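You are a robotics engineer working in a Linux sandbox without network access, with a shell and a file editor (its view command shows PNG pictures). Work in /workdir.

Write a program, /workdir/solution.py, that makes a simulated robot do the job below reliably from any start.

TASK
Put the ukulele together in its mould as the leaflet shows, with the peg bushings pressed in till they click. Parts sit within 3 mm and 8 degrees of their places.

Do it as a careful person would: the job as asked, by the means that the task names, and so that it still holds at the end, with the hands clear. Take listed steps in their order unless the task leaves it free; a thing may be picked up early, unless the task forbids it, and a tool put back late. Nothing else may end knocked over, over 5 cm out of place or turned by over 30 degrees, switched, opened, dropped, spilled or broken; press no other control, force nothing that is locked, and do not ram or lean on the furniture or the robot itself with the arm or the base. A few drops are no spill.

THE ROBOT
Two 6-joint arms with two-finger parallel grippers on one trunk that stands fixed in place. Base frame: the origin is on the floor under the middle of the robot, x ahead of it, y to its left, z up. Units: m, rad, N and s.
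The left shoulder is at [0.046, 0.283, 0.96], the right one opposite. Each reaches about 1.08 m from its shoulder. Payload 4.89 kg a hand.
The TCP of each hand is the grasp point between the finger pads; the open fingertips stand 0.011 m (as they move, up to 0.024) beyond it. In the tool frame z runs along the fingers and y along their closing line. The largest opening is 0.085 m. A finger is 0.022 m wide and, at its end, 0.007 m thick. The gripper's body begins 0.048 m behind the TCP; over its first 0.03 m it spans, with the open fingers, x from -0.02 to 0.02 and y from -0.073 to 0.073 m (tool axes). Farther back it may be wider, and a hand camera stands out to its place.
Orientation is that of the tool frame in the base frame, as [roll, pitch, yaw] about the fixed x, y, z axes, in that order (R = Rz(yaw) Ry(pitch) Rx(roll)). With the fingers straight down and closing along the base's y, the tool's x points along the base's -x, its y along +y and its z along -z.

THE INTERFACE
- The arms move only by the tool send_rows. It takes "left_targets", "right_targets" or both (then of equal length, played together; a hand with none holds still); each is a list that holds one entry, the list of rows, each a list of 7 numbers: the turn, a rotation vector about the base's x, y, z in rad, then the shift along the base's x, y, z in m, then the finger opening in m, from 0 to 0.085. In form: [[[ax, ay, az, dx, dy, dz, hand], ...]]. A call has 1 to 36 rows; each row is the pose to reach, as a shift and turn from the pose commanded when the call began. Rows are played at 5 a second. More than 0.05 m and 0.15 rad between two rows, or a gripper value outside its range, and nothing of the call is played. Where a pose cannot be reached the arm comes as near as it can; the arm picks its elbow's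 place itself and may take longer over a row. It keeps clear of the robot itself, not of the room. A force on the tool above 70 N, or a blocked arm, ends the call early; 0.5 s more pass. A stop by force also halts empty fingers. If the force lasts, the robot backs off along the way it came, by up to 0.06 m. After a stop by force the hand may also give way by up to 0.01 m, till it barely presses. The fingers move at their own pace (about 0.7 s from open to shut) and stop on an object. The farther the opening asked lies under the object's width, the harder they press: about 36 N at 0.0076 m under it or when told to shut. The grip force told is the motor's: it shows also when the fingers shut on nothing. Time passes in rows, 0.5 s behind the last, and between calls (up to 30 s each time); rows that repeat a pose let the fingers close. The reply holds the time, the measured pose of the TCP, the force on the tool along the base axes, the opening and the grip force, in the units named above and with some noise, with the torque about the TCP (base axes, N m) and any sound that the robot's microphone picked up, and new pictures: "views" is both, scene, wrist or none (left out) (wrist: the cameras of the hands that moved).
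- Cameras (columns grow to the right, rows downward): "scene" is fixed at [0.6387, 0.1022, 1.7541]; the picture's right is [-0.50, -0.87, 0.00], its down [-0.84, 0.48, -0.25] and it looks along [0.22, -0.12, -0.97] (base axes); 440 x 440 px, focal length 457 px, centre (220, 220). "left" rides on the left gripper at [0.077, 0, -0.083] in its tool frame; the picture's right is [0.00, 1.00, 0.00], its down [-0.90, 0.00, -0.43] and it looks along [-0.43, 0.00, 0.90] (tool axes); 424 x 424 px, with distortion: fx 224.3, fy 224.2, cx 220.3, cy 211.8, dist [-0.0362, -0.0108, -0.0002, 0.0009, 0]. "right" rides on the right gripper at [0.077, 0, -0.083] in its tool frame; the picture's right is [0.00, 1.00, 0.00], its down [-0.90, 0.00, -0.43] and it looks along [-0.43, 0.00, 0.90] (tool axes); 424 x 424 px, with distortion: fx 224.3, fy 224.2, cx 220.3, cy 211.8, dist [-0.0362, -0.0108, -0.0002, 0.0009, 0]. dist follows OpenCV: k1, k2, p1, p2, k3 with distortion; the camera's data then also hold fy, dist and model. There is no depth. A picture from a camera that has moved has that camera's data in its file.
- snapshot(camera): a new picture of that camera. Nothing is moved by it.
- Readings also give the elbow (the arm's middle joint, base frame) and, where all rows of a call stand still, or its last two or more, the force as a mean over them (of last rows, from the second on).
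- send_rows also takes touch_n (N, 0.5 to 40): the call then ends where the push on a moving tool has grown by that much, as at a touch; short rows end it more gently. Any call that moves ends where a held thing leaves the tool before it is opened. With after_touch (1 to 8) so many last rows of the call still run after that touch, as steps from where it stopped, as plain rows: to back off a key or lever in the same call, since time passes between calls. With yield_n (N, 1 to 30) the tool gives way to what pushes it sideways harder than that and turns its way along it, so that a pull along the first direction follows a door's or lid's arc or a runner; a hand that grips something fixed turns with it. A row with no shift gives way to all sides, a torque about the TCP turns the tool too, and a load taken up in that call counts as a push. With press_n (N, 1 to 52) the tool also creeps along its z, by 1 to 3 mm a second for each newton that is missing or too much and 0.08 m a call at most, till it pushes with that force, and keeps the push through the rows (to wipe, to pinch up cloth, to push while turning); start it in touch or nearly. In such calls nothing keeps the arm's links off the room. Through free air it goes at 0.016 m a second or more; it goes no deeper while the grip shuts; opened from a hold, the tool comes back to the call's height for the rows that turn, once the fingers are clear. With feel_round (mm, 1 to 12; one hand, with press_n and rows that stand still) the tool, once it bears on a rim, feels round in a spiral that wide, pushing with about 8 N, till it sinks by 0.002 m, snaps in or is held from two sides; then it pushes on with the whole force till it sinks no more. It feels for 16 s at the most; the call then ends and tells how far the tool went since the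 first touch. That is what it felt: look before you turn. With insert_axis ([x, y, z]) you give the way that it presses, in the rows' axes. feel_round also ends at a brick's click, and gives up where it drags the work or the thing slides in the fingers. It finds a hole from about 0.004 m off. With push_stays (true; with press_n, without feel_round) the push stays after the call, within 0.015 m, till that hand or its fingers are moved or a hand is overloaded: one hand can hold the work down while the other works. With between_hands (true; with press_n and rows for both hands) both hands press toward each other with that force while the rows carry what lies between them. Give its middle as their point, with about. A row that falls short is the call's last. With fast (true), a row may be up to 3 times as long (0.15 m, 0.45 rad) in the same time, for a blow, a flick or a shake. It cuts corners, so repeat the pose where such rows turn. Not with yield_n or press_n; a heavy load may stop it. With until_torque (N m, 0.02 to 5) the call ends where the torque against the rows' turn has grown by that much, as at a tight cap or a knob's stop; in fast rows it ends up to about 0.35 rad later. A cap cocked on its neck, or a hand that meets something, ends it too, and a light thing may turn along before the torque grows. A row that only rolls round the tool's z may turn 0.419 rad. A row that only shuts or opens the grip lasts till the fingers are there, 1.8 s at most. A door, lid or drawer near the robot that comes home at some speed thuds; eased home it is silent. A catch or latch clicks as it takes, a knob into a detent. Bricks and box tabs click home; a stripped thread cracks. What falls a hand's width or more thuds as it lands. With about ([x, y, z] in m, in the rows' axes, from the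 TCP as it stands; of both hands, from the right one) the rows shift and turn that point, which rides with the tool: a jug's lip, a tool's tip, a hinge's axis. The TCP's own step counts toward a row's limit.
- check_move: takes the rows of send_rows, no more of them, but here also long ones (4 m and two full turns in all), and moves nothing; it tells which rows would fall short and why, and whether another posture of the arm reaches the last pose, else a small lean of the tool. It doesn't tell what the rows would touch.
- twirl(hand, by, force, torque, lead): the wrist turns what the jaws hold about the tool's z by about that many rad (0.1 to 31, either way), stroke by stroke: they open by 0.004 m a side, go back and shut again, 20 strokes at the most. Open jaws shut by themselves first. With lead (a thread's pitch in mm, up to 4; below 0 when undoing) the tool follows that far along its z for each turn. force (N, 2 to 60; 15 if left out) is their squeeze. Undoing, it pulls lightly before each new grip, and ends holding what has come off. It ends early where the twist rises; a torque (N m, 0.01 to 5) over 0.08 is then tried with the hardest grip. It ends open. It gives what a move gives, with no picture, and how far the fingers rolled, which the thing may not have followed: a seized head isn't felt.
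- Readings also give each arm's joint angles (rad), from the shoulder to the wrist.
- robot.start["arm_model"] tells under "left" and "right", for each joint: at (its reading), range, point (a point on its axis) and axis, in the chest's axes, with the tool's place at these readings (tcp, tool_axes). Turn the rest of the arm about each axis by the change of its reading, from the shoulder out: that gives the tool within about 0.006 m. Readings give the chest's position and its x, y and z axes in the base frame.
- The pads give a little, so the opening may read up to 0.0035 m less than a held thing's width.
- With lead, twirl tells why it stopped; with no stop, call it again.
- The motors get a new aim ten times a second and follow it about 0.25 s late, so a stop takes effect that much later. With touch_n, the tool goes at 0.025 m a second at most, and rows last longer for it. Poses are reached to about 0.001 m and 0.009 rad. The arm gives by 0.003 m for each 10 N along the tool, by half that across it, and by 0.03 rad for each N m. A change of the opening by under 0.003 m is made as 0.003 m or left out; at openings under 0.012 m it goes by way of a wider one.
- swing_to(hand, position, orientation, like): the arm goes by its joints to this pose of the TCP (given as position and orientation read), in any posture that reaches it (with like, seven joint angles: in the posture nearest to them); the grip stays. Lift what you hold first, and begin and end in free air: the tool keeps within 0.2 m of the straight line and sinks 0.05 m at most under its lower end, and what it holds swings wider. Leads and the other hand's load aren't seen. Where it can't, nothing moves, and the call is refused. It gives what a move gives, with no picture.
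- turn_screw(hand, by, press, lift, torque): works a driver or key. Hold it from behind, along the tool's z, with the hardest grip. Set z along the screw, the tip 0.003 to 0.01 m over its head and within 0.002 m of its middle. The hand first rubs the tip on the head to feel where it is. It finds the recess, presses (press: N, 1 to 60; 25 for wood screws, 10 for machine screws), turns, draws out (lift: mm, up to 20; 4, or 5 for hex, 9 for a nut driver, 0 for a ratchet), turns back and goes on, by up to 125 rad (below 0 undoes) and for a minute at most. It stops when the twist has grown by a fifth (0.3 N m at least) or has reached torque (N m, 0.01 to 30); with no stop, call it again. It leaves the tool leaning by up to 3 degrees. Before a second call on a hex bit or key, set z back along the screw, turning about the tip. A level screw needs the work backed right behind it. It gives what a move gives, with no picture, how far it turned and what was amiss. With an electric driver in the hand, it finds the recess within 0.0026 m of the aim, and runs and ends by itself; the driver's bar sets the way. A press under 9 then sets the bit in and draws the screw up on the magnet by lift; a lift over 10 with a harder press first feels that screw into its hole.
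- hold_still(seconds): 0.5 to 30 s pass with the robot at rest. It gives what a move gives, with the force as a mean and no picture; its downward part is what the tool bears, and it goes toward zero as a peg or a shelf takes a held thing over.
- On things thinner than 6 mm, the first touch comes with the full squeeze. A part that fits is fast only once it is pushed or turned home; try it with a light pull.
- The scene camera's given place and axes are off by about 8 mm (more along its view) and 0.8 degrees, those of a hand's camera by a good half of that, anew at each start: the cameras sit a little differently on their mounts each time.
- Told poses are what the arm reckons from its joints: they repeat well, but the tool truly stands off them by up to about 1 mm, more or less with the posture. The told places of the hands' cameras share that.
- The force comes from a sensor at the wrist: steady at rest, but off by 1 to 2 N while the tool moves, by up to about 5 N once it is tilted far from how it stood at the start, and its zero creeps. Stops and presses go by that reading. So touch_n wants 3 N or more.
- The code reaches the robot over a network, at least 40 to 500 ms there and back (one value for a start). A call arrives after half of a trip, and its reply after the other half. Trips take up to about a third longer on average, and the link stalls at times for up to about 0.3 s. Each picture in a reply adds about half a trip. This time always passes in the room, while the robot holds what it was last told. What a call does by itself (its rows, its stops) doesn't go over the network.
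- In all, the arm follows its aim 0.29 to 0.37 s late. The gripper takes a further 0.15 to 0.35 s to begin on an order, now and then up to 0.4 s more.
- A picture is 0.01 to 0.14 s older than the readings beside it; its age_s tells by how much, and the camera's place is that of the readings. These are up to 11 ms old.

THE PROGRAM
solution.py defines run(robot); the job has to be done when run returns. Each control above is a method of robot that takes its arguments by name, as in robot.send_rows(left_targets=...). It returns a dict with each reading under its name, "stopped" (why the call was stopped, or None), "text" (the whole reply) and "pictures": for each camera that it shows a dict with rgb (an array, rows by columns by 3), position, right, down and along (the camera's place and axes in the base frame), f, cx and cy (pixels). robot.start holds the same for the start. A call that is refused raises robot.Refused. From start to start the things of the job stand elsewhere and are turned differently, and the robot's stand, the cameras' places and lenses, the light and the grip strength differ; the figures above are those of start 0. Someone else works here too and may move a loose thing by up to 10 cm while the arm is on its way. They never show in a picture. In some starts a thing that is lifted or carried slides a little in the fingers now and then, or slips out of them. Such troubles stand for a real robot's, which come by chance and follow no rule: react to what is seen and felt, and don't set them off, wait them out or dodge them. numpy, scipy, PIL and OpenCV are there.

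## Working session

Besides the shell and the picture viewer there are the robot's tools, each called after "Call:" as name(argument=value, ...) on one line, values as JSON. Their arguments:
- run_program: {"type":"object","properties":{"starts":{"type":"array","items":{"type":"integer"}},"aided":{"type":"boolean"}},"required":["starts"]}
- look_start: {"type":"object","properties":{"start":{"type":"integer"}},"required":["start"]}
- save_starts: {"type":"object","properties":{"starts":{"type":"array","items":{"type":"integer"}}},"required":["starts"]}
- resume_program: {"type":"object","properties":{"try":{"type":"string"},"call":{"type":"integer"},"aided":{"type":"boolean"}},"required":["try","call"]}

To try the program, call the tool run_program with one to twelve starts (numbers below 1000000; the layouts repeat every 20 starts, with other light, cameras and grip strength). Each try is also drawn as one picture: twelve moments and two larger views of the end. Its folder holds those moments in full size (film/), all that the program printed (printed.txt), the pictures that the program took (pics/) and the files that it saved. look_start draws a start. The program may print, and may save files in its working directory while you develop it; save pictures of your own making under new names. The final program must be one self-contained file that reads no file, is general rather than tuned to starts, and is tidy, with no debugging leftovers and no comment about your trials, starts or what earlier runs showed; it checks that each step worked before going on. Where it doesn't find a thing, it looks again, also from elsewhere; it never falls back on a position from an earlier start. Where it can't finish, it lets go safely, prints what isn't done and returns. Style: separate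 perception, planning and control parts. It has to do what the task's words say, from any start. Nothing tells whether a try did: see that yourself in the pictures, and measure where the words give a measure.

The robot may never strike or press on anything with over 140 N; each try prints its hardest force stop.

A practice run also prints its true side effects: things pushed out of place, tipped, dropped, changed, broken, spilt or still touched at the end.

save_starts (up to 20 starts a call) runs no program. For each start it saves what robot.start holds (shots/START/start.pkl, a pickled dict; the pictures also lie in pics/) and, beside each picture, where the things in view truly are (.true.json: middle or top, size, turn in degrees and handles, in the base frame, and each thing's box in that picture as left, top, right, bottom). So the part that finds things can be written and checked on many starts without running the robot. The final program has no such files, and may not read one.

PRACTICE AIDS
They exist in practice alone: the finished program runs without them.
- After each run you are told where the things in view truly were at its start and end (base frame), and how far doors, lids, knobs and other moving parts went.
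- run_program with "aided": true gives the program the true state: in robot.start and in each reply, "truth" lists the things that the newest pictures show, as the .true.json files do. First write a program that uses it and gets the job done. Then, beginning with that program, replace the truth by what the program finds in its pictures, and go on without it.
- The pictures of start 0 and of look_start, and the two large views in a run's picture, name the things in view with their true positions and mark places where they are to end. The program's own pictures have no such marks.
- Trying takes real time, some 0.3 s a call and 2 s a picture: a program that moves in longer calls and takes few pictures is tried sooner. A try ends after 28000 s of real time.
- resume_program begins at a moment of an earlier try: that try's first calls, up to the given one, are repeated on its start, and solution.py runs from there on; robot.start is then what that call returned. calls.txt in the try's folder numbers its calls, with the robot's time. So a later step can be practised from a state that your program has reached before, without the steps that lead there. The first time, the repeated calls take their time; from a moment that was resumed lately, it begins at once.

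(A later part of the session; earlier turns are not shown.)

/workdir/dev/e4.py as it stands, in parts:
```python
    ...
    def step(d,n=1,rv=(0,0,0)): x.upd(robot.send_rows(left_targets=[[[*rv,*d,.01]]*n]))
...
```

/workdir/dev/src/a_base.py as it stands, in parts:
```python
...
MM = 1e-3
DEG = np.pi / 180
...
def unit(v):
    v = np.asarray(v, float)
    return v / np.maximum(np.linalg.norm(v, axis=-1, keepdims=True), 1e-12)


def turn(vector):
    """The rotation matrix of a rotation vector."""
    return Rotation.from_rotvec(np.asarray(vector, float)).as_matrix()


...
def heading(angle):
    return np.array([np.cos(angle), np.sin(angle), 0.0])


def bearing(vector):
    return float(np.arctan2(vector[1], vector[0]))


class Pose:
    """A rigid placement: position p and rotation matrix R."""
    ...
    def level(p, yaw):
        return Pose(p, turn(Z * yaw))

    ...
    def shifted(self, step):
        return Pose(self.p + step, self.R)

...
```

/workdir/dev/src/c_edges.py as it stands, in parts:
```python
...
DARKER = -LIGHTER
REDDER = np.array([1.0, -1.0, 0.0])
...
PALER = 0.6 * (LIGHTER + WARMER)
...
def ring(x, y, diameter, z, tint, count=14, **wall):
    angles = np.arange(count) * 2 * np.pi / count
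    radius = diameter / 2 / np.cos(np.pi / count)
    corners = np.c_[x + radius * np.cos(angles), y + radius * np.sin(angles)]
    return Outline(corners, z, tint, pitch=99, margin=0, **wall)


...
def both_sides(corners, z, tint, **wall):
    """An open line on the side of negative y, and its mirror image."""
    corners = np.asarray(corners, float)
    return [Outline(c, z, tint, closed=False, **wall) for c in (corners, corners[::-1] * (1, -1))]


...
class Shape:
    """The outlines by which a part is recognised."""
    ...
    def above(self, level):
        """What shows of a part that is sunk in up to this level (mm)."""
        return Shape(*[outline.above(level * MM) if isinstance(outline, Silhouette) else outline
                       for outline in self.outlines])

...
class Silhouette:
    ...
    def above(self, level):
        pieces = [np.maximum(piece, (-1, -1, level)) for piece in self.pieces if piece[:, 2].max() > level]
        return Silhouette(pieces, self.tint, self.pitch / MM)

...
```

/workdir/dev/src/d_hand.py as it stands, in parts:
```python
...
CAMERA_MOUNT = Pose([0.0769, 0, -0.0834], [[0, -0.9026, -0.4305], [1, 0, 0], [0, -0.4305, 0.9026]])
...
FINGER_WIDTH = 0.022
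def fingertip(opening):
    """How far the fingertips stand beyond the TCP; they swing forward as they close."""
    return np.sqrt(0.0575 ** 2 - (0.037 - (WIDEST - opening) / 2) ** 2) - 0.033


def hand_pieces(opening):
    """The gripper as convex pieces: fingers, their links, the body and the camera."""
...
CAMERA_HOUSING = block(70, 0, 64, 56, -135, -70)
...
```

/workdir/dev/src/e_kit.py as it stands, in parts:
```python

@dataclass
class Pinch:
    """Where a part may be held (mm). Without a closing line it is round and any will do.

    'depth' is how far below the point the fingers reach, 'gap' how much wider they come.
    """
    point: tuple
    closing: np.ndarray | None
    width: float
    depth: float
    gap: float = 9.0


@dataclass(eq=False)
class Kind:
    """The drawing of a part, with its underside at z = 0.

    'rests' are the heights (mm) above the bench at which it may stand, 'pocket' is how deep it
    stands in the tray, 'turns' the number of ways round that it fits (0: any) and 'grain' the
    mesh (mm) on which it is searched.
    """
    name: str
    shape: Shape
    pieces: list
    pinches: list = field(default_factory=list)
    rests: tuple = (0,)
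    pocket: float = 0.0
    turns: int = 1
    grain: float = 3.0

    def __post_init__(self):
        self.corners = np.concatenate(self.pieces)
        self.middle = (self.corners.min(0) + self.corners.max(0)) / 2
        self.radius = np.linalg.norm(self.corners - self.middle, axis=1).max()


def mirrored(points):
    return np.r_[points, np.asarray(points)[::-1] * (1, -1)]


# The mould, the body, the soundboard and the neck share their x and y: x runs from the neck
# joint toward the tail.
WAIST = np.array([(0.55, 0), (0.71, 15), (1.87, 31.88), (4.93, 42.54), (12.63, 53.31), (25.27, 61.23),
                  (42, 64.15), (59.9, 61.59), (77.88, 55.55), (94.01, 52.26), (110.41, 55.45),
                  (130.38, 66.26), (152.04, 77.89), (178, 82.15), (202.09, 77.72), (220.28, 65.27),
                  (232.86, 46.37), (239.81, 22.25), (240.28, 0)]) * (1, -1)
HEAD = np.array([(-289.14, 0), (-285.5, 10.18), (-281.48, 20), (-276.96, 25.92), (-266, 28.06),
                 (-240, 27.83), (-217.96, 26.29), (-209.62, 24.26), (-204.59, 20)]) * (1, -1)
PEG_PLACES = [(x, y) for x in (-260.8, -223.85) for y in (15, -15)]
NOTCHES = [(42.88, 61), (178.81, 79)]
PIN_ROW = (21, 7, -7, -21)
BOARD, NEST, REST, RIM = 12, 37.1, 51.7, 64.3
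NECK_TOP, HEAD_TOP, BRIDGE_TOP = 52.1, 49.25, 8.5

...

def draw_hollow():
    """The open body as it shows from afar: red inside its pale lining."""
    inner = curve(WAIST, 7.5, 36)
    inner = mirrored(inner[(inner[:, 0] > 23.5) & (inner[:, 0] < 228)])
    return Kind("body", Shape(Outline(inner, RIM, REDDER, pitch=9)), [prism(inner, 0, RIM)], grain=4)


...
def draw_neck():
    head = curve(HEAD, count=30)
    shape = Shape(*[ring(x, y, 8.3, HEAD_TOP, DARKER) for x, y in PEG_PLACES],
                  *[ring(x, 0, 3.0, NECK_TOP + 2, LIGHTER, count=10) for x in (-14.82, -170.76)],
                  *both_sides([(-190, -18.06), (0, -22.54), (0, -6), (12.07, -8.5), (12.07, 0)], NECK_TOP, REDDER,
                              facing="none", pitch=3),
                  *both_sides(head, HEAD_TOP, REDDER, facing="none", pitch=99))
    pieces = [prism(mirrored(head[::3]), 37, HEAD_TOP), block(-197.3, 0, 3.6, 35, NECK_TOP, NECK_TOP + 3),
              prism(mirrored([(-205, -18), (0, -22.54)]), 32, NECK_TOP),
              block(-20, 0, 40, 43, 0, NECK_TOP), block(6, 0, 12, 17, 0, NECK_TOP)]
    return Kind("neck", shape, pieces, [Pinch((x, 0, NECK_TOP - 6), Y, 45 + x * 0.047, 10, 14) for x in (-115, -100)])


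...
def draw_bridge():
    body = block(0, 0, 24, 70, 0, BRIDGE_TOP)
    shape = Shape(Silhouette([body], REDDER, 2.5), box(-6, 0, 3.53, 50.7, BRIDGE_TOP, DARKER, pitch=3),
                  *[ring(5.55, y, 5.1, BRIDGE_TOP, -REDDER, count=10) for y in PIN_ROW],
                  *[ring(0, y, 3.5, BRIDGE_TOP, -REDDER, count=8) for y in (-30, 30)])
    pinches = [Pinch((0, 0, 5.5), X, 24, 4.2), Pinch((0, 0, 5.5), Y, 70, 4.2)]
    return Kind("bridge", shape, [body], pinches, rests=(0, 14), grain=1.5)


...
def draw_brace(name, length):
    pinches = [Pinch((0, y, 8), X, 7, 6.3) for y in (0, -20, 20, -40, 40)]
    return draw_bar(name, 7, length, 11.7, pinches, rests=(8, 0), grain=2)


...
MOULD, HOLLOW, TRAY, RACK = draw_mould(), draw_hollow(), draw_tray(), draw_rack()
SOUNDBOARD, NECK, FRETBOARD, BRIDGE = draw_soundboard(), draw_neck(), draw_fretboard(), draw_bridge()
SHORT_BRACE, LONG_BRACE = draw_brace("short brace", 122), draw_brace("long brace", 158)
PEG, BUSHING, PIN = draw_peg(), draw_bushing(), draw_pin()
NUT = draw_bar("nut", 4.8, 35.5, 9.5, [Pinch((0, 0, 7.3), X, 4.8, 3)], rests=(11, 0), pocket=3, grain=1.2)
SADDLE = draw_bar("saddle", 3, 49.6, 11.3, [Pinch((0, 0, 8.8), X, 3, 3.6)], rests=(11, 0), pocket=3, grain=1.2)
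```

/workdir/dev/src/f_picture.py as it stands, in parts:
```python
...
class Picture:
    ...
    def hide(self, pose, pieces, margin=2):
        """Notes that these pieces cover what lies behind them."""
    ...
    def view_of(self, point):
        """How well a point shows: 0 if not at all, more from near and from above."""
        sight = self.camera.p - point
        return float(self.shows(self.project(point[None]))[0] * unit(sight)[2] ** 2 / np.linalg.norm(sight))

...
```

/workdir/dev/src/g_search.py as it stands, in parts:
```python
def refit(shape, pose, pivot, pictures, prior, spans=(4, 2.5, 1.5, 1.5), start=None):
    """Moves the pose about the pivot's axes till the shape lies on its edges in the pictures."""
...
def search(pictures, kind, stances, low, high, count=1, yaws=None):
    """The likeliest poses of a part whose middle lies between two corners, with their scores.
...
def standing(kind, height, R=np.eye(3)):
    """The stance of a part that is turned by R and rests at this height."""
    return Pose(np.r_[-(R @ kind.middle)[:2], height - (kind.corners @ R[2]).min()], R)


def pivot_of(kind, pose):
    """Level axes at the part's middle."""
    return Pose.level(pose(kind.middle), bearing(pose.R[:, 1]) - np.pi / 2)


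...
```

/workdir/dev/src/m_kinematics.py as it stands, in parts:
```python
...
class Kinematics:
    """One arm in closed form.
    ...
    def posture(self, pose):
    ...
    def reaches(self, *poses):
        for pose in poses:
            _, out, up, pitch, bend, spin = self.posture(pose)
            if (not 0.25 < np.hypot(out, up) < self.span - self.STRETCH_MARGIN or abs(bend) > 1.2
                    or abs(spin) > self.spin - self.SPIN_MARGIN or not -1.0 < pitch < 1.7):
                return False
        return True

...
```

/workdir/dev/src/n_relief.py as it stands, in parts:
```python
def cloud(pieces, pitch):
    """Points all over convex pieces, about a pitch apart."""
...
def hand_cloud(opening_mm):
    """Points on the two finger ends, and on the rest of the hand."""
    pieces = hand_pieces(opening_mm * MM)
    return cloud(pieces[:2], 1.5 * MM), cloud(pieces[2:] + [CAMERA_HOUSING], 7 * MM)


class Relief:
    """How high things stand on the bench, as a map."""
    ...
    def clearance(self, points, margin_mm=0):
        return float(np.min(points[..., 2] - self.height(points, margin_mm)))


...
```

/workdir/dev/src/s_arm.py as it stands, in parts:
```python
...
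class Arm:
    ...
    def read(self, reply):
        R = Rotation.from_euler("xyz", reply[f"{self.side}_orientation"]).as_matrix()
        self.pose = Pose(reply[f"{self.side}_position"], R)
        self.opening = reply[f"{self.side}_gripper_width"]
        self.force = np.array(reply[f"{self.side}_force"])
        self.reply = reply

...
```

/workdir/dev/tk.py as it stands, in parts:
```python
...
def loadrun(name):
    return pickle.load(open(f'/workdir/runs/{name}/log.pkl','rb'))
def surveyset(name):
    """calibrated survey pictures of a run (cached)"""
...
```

View /workdir/v/a.png

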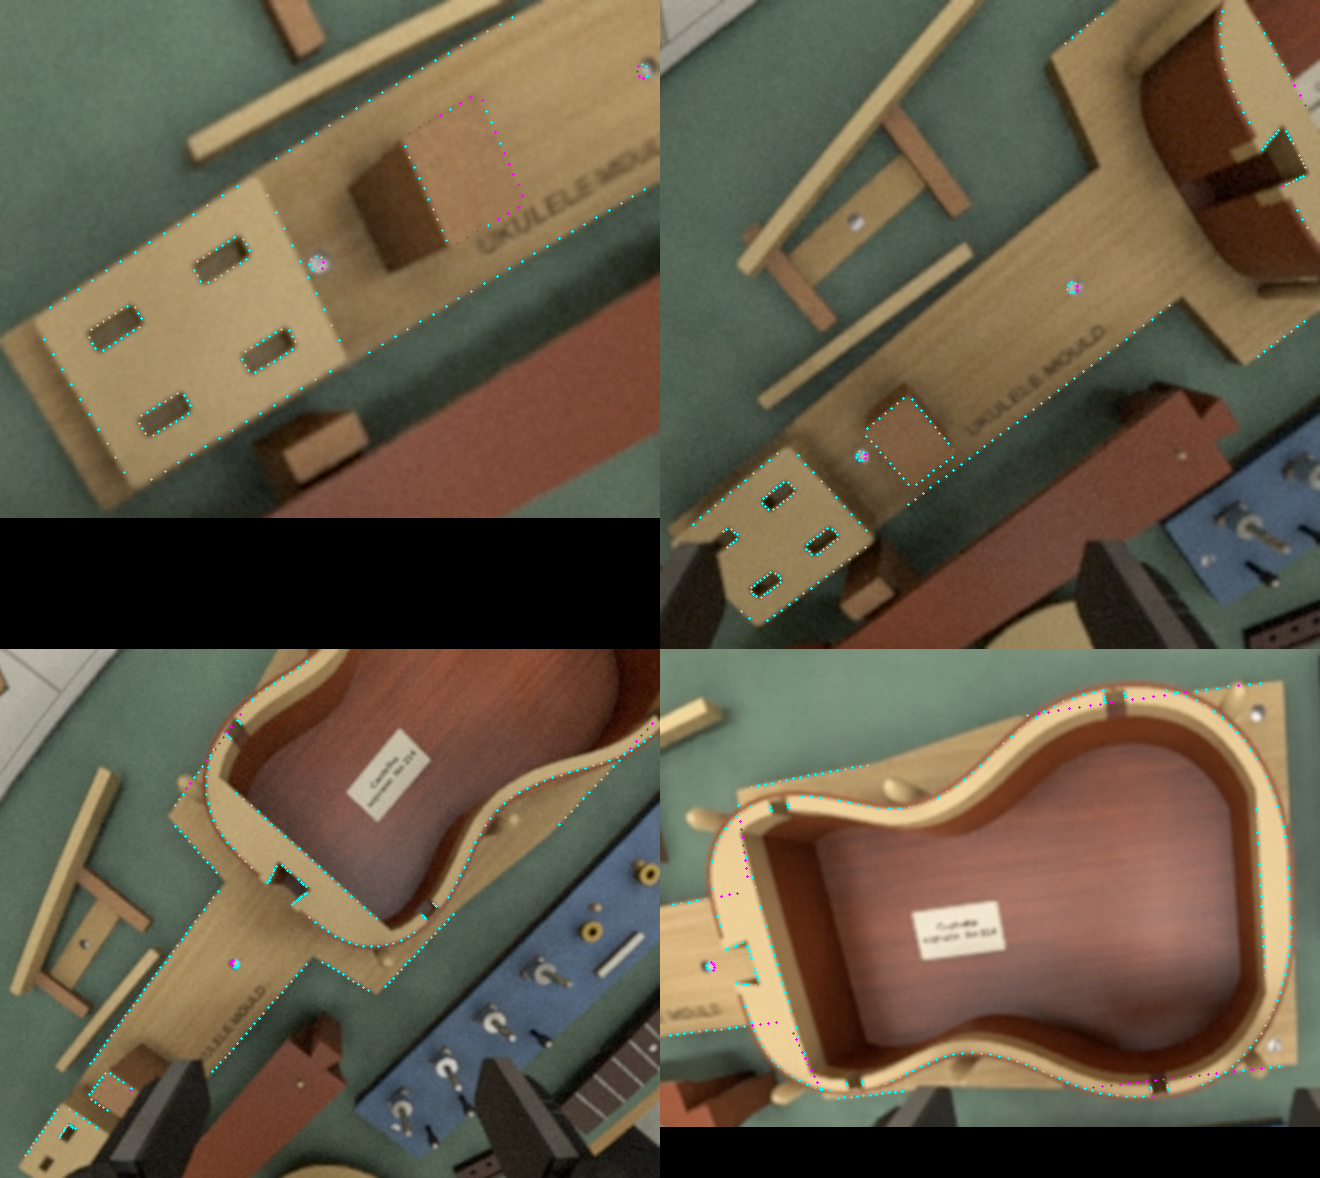

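```bash
cd /workdir/dev; python - <<'E'
s=open('src/e_kit.py').read()
s=s.replace('''    mesh (mm) on which it is searched."""''','XX')
s=s.replace('''    mesh (mm) on which it is searched.
''','''    mesh (mm) on which it is searched. 'slant' is how far (degrees) it may lie from level.
''').replace("    grain: float = 3.0\n","    grain: float = 3.0\n    slant: float = 0.1\n")
s=s.replace("*[ring(5.55, y, 5.1, BRIDGE_TOP, -REDDER, count=10)","*[ring(5.55, y, 5.1, BRIDGE_TOP, DARKER - REDDER, count=10)").replace("BRIDGE_TOP, -REDDER, count=8)","BRIDGE_TOP, DARKER - REDDER, count=8)")
s=s.replace("pinches, rests=(8, 0), grain=2)","pinches, rests=(8, 4, 0), grain=2, slant=4)")
s=s.replace("for x in (-115, -100)])","for x in (-115, -100)],\n                slant=0.4)")
s=s.replace('''def draw_hollow():''','''def draw_base_board():
    """What shows of the mould beside the neck."""
    return Shape(*both_sides([(-195, -35.2), (-23, -35.2)], BOARD, PALER, facing="none", pitch=4),
                 *both_sides([(-20.5, -40), (-14, -80)], BOARD, PALER, facing="none"),
                 *both_sides([(-11, -84.2), (20, -84.2)], BOARD, PALER, facing="none", pitch=3))


def draw_hollow():''')
s+='''

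@dataclass
class Press:
    """How a part is pushed home: at which height (mm) on its axis, with what opening and force."""
    height: float
    opening: float
    force: float
    clicks: bool = False


@dataclass(eq=False)
class Step:
    """One part's way into its host. All heights are in millimetres.

    The part meets its host at 'entry' above its seat, where its 'keys' have to be within
    'play' of their places. It may be let go 'early' above its seat, and hides up to 'sunk'.
    """
    kind: Kind
    host: Kind
    place: tuple
    entry: float
    keys: list
    play: float = 0.25
    early: float = 0.0
    sunk: float = 0.0
    press: Press | None = None
    landmarks: Shape | None = None

    @property
    def seat(self):
        return Pose(np.array(self.place) * MM)


def leaflet():
    """The steps in the order of the leaflet."""
    steps = [Step(kind, MOULD, (x, 0, RIM - 11.7), 11.7, [(0, -y), (0, y)], sunk=11)
             for kind, (x, y) in zip((SHORT_BRACE, LONG_BRACE), NOTCHES)]
    steps += [Step(SOUNDBOARD, MOULD, (0, 0, RIM), 9.7, [(10, 0), (220, 0)], play=0.45, early=3.5)]
    steps += [Step(PEG, MOULD, (x, y, NEST - 12.5), 12.5, [(-7, 0), (7, 0)], sunk=12.5) for x, y in PEG_PLACES]
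    steps += [Step(NECK, MOULD, (0, 0, RIM + 2.5 - NECK_TOP), NECK_TOP, [(6, 0)], play=0.3, landmarks=draw_base_board())]
    steps += [Step(BUSHING, NECK, (x, y, HEAD_TOP - 6.8), 18.1, [(0, 0)], early=3, sunk=6.8, press=Press(9.7, 8, 32, True))
              for x, y in PEG_PLACES]
    steps += [Step(FRETBOARD, NECK, (-75.5, 0, NECK_TOP), 4.5, [(-95, 0), (61, 0)], play=0.35, early=1),
              Step(BRIDGE, SOUNDBOARD, (158.75, 0, 2.5), 4.5, [(0, -30), (0, 30)]),
              Step(NUT, NECK, (-192.7, 0, NECK_TOP), 5, [(0, -15), (0, 15)], early=1.5, sunk=3),
              Step(SADDLE, BRIDGE, (-6, 0, BRIDGE_TOP - 5), 5, [(0, -24), (0, 24)], early=0.5, sunk=5)]
    steps += [Step(PIN, BRIDGE, (5.55, y, BRIDGE_TOP - 20.5), 20.5, [(0, 0)], early=11, sunk=20.5, press=Press(30.3, 0, 12))
              for y in PIN_ROW]
    return steps
'''
open('src/e_kit.py','w').write(s)

s=open('src/h_bench.py').read()
s=s[:s.index('@dataclass(eq=False)\nclass Thing')]
s+='''@dataclass(eq=False)
class Thing:
    kind: Kind
    pose: Pose
    seated: bool = False

    @property
    def middle(self):
        return self.pose(self.kind.middle)

    @property
    def pieces(self):
        return [self.pose(piece) for piece in self.kind.pieces]


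def best_views(pictures, point, count=3):
    return sorted(pictures, key=lambda picture: -picture.view_of(point))[:count]


def spot(pictures, kind, stances, low, high, count=1):
    """The poses of up to count parts of a kind between two corners, best first."""
    loose = kind.slant > 1
    prior = np.array([3 * MM, 3 * MM, (2 if loose else 0.3) * MM, kind.slant * DEG, min(kind.slant, 0.4) * DEG, 5 * DEG])
    found = []
    for score, pose in search(pictures, kind, stances, low, high, count + 4):
        if score > 0.35:
            pose, fit = refit(kind.shape.above(kind.pocket), pose, pivot_of(kind, pose),
                              best_views(pictures, pose(kind.middle)), prior, (6, 4, 3, 2, 1.5)[0 if loose else 2:])
            if fit.match > 0.5:
                found.append((score * fit.match, pose))
    chosen = []
    for _, pose in sorted(found, key=lambda entry: -entry[0]):
        if all(np.linalg.norm(pose(kind.middle) - other(kind.middle)) > 0.007 for other in chosen):
            chosen.append(pose)
    return chosen[:count]


class Bench:
    """What is known to stand on the bench."""
    SEARCH_ORDER = [SOUNDBOARD, NECK, TRAY, FRETBOARD, RACK, LONG_BRACE, SHORT_BRACE, BRIDGE, SADDLE, NUT,
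                    BUSHING, PEG, PIN]

    def __init__(self, mould):
        self.mould, self.floor = mould, mould.p[2]
        self.things = [Thing(MOULD, mould, seated=True)]

    def of_kind(self, kind, seated):
        return [thing for thing in self.things if thing.kind is kind and thing.seated == seated]

    def missing(self, kind):
        return (4 if kind in (PEG, BUSHING, PIN) else 1) - sum(thing.kind is kind for thing in self.things)

    def pieces(self, without=None):
        return [piece for thing in self.things if thing is not without for piece in thing.pieces]

    def cover(self, picture, level, without=None):
        """Hides what the known things cover of all that lies under this level."""
        picture.hide(Pose(), [np.maximum(piece, (-9, -9, level)) for piece in self.pieces(without)
                              if piece[:, 2].max() > level + 1.5 * MM], margin=1)

    def stances(self, kind):
        found = [standing(kind, self.floor + rest * MM) for rest in kind.rests]
        if kind in (SHORT_BRACE, LONG_BRACE):
            found += [standing(kind, self.floor + rest * MM, turn(Y * np.pi / 2)) for rest in (0, 8)]
        return found

    def take_stock(self, pictures, kinds=SEARCH_ORDER, around=None):
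        """Looks in the pictures for all that is missing, on the whole bench or around a point."""
        corners = self.mould(np.array([(-400, -320, 0), (300, 170, 0)]) * MM)
        low, high = (corners.min(0), corners.max(0)) if around is None else (around - 0.13, around + 0.13)
        masked = []
        for kind in filter(self.missing, kinds):
            for thing in self.things:
                if thing not in masked and thing.kind not in (TRAY, RACK):
                    masked.append(thing)
                    for picture in pictures:
                        picture.hide(thing.pose, thing.kind.pieces, margin=0)
            for pose in spot(pictures, kind, self.stances(kind), low, high, self.missing(kind)):
                self.things.append(Thing(kind, self.squared(kind, pose)))

    def squared(self, kind, pose):
        """A peg in the tray hides its button, but the pocket holds that along the tray."""
        for tray in self.of_kind(TRAY, False):
            if kind is PEG and pose.p[2] > self.floor + 2 * MM:
                return Pose.level(pose.p, tray.pose.yaw)
        return pose
'''
open('src/h_bench.py','w').write(s)

s=open('src/n_relief.py').read()
s=s.replace('''    """Points on the two finger ends, and on the rest of the hand."""
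    pieces = hand_pieces(opening_mm * MM)
    return cloud(pieces[:2], 1.5 * MM), cloud(pieces[2:] + [CAMERA_HOUSING], 7 * MM)''','''    """Points on the two fingers, and on the rest of the hand."""
    pieces = hand_pieces(opening_mm * MM)
    return cloud(pieces[:4], 2 * MM), cloud(pieces[4:] + [CAMERA_HOUSING], 8 * MM)


@lru_cache(maxsize=None)
def part_cloud(kind):
    return cloud(kind.pieces, max(kind.radius / 15, 2 * MM))''')
open('src/n_relief.py','w').write(s)
E
cat > src/o_grips.py <<'E'


RELEASE_GAP = 6 * MM
STEP_BACK = 0.022


@dataclass
class Grip:
    """A way to hold a part: the pinch and the tool's pose in the part's frame."""
    pinch: Pinch
    tool: Pose

    @property
    def point(self):
        return np.array(self.pinch.point) * MM

    @property
    def width(self):
        return self.pinch.width * MM

    @property
    def awkwardness(self):
        """Low if, with the part upright, the tool stands steeply and the camera looks straight down."""
        sight = unit(self.tool(CAMERA_MOUNT.p) - self.point)
        return (np.arccos(sight[2]) / (20 * DEG)) ** 2 + (np.arccos(-self.tool.R[2, 2]) / (30 * DEG)) ** 2


def closing_lines(pinch):
    if pinch.closing is None:
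        return [heading(angle) for angle in np.arange(0, 360, 15) * DEG]
    return [pinch.closing, -pinch.closing]


def pinching(point, R, width, depth):
    """The tool pose that has the point well inside the pads, whose lowest corner is depth under it."""
    inset = min(depth / (abs(R[2, 0]) + abs(R[2, 2])), FINGER_WIDTH / 2)
    return Pose(point - R @ [-np.sign(R[2, 0]) * (FINGER_WIDTH / 2 - inset), 0, fingertip(width) - inset], R)


def grips_from_above(kind, pose, shallow=1.0):
    """All grips by which the part may be taken as it lies."""
    for rank, pinch in enumerate(kind.pinches):
        point = pose(np.array(pinch.point) * MM)
        for closing in closing_lines(pinch):
            across = pose.R @ closing
            if abs(across[2]) < 0.2:
                down = unit(across * across[2] - Z)
                for lean in np.arange(-46, 47, 4) * DEG:
                    along = turn(across * lean) @ down
                    R = np.c_[np.cross(across, along), across, along]
                    tool = pinching(point, R, pinch.width * MM, pinch.depth * shallow * MM)
                    yield Grip(pinch, pose.inv @ tool)


def ahead(tool):
    """The level direction that is up in the picture of the tool's camera."""
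    return np.cross(Z, tool.R[:, 1])


def stepped_back(tool, rise):
    """The pose from which the camera sees what was between the fingers."""
    return tool.shifted(Z * rise - STEP_BACK * unit(ahead(tool)))


def fits(tool, openings, relief, own, early=0.0):
    """Whether the fingers clear the relief, and the rest of the hand the part's own relief too."""
    for opening in openings:
        fingers, rest = map(tool, hand_cloud(round(opening / MM)))
        if (relief.clearance(fingers, 1) < 0.4 * MM - early
                or min(relief.clearance(rest, 4), own.clearance(rest, 4)) < 4 * MM):
            return False
    return True


def strain(model, tool, rise):
    """How far the wrist is from its usual spin; infinite if this pose or the view of it is out of reach."""
    if not model.reaches(tool, tool.shifted(Z * rise), stepped_back(tool, rise + 0.01)):
        return np.inf
    return 0.4 * abs(model.posture(tool)[5] + 2.6)


def seats_of(step, host):
    """The poses that the part may take in its host."""
    turns = step.kind.turns or 24
    return [host @ step.seat @ Pose(R=turn(Z * 2 * np.pi * k / turns)) for k in range(turns)]


class Planner:
    """Chooses how a part is held, so that the hand fits both where it lies and where it goes."""

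    def __init__(self, bench, thing, step, host):
        self.thing, self.step, self.seats = thing, step, seats_of(step, host)
        self.relief = Relief(bench.floor, bench.pieces(without=thing))
        self.own = Relief(bench.floor, thing.pieces)
        self.own_seated = Relief(bench.floor, Thing(thing.kind, self.seats[0]).pieces)

    def taking(self, model, grip):
        tool = self.thing.pose @ grip.tool
        cost = strain(model, tool, 0.045)
        openings = (grip.width, grip.width + grip.pinch.gap * MM)
        return cost if cost < np.inf and fits(tool, openings, self.relief, self.own) else np.inf

    def seating(self, model, grip):
        """The cost and the seat for the easiest way to put the part in with this grip."""
        rise = self.step.entry * MM + 0.02
        costs = [strain(model, seat @ grip.tool, rise) for seat in self.seats]
        for k in np.argsort(costs):
            if costs[k] < np.inf and fits(self.seats[k] @ grip.tool, (grip.width, grip.width + RELEASE_GAP),
                                          self.relief, self.own_seated, self.step.early * MM):
                return costs[k], self.seats[k]
        return np.inf, None

    def direct(self, models):
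        """The best (side, grip, seat) for one hand alone, or None."""
        for shallow in (1.0, 0.7):
            best, lowest = None, np.inf
            grips = grips_from_above(self.thing.kind, self.thing.pose, shallow)
            for grip in sorted(grips, key=lambda grip: grip.awkwardness):
                for side, model in models.items():
                    cost = grip.awkwardness + 0.01 * self.thing.kind.pinches.index(grip.pinch)
                    if cost < lowest:
                        cost += self.taking(model, grip)
                    if cost < lowest:
                        effort, seat = self.seating(model, grip)
                        if cost + effort < lowest:
                            best, lowest = (side, grip, seat), cost + effort
            if best:
                return best
        return None
E
sed -i 's/^@dataclass\nclass Pinch/XX/' src/e_kit.py; python - <<'E'
s=open('src/e_kit.py').read()
s=s.replace("@dataclass\nclass Pinch","@dataclass(eq=False)\nclass Pinch")
open('src/e_kit.py','w').write(s)
s=open('src/o_grips.py').read()
s=s.replace("for rank, pinch in enumerate(kind.pinches):","for pinch in kind.pinches:")
open('src/o_grips.py','w').write(s)
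E
cat > t4.py <<'E'
from tk import *
import time
for name in sys.argv[1:]:
    pics,mould=surveyset(name); print('==',name); start,_=loadrun(name); t=time.time()
    B=Bench(mould); B.take_stock(pics); print(time.time()-t,[k.name for k in B.SEARCH_ORDER if B.missing(k)])
    for th in B.things:
        if 'brace' in th.kind.name: print(th.kind.name,th.middle*1e3,th.pose.R[:,1],th.pose.R[:,2])
    models={s:Kinematics(start,s) for s in('left','right')}
    for st in leaflet():
        t=time.time(); th=B.of_kind(st.kind,False)[0]; host=B.of_kind(st.host,True)[0].pose
        pl=Planner(B,th,st,host); r=pl.direct(models)
        if r:
            side,g,seat=r; a,b=th.pose@g.tool,seat@g.tool
            print(st.kind.name,side,np.round(g.pinch.point),round(g.pinch.width),'lean',round(np.arccos(-b.R[2,2])/DEG),'awk',round(g.awkwardness,1),'az',round(bearing(ahead(a))/DEG),round(bearing(ahead(b))/DEG),'spin',round(models[side].posture(a)[5],2),round(models[side].posture(b)[5],2),'t',round(time.time()-t,1), 'low',round((g.tool(hand_cloud(round(g.pinch.width))[0])[:,2].min())*1e3,1))
        else: print(st.kind.name,None); seat=pl.seats[0]
        th.pose,th.seated=seat,True
E
python t4.py 011_start22 011_start34
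```

```text
== 011_start22
11.339956998825073 []
long brace [1072.74   88.94  753.28] [-0.14  0.99  0.  ] [-0.01 -0.    1.  ]
short brace [1008.47  144.3   746.67] [-0.06 -1.    0.04] [0.   0.04 1.  ]
short brace None
long brace None
soundboard left [35. 26.  1.] 68 lean 34 awk 1.4 az -32 -29 spin -2.49 -2.98 t 0.7 low -1.8
tuning peg left [ 0  0 21] 13 lean 22 awk 1.2 az -60 -60 spin -2.49 -2.07 t 0.2 low 14.0
tuning peg left [ 0  0 21] 13 lean 26 awk 1.2 az -30 -30 spin -2.95 -2.63 t 0.1 low 14.0
tuning peg left [ 0  0 21] 13 lean 22 awk 1.2 az -30 -30 spin -2.9 -2.67 t 0.2 low 14.0
tuning peg left [ 0  0 21] 13 lean 22 awk 1.2 az -30 -30 spin -3.0 -2.67 t 0.2 low 14.0
neck left [-100.    0.   46.] 40 lean 42 awk 2.0 az -90 -90 spin -1.5 -1.6 t 0.1 low 36.1
peg bushing left [0. 0. 8.] 12 lean 26 awk 1.2 az -60 -30 spin -2.55 -2.63 t 0.2 low 4.7
peg bushing left [0. 0. 8.] 12 lean 30 awk 1.2 az -45 -30 spin -2.94 -2.64 t 0.2 low 4.7
peg bushing left [0. 0. 8.] 12 lean 30 awk 1.2 az -45 -30 spin -2.87 -2.68 t 0.1 low 4.7
peg bushing left [0. 0. 8.] 12 lean 26 awk 1.2 az -60 -30 spin -2.63 -2.68 t 0.1 low 4.7
fretboard left [-20   0   3] 41 lean 38 awk 1.6 az -87 -90 spin -2.06 -1.63 t 0.2 low -0.2
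bridge right [0. 0. 6.] 24 lean 26 awk 1.2 az 73 0 spin 2.27 -3.0 t 0.2 low 1.3
nut left [0. 0. 7.] 5 lean 26 awk 1.2 az -90 0 spin -1.99 3.03 t 0.1 low 4.3
saddle right [0. 0. 9.] 3 lean 26 awk 1.2 az -90 0 spin -1.28 -3.0 t 0.1 low 5.2
bridge pin right [ 0.  0. 26.] 8 lean 26 awk 1.2 az 0 -30 spin -2.7 -2.47 t 0.2 low 20.5
bridge pin right [ 0.  0. 26.] 8 lean 26 awk 1.2 az 0 -30 spin -2.74 -2.47 t 0.2 low 20.5
bridge pin right [ 0.  0. 26.] 8 lean 26 awk 1.2 az -15 -30 spin -2.53 -2.46 t 0.1 low 20.5
bridge pin right [ 0.  0. 26.] 8 lean 26 awk 1.2 az -15 -15 spin -2.49 -2.74 t 0.1 low 20.5
== 011_start34
10.887088537216187 []
long brace [1071.01  139.66  753.31] [-0.07 -1.    0.  ] [-0.02  0.    1.  ]
short brace [1008.15  115.25  743.09] [ 0.03 -1.    0.  ] [-1.   -0.03  0.  ]
short brace None
long brace None
soundboard left [35. 26.  1.] 68 lean 34 awk 1.4 az -29 -29 spin -2.55 -2.98 t 0.5 low -1.8
tuning peg left [ 0  0 21] 13 lean 26 awk 1.2 az -30 -30 spin -2.95 -2.63 t 0.1 low 14.0
tuning peg left [ 0  0 21] 13 lean 26 awk 1.2 az -30 -30 spin -2.9 -2.63 t 0.1 low 14.0
tuning peg left [ 0  0 21] 13 lean 22 awk 1.2 az -75 -75 spin -2.21 -1.82 t 0.2 low 14.0
tuning peg left [ 0  0 21] 13 lean 22 awk 1.2 az -30 -30 spin -3.0 -2.67 t 0.2 low 14.0
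neck left [-115.    0.   46.] 40 lean 38 awk 1.6 az -90 -90 spin -1.51 -1.6 t 0.1 low 36.1
peg bushing left [0. 0. 8.] 12 lean 26 awk 1.2 az -60 -30 spin -2.54 -2.63 t 0.1 low 4.7
peg bushing left [0. 0. 8.] 12 lean 26 awk 1.2 az 30 -30 spin 2.05 -2.63 t 0.3 low 4.7
peg bushing left [0. 0. 8.] 12 lean 26 awk 1.2 az -61 -30 spin -2.62 -2.68 t 0.1 low 4.7
peg bushing left [0. 0. 8.] 12 lean 26 awk 1.2 az -60 -30 spin -2.67 -2.68 t 0.1 low 4.7
fretboard left [-20   0   3] 41 lean 38 awk 1.6 az -90 -90 spin -2.0 -1.63 t 0.1 low -0.2
bridge right [0. 0. 6.] 24 lean 26 awk 1.2 az 117 0 spin 1.44 -3.0 t 0.1 low 1.3
nut left [0. 0. 7.] 5 lean 26 awk 1.2 az -90 0 spin -1.98 3.03 t 0.1 low 4.3
saddle right [0. 0. 9.] 3 lean 26 awk 1.2 az -90 0 spin -1.28 -3.0 t 0.0 low 5.2
bridge pin right [ 0.  0. 26.] 8 lean 26 awk 1.2 az 0 -30 spin -2.69 -2.47 t 0.1 low 20.5
bridge pin right [ 0.  0. 26.] 8 lean 26 awk 1.2 az -14 -30 spin -2.54 -2.47 t 0.2 low 20.5
bridge pin right [ 0.  0. 26.] 8 lean 26 awk 1.2 az 0 -30 spin -2.73 -2.46 t 0.2 low 20.5
bridge pin right [ 0.  0. 26.] 8 lean 26 awk 1.2 az -15 -15 spin -2.49 -2.74 t 0.2 low 20.5
```

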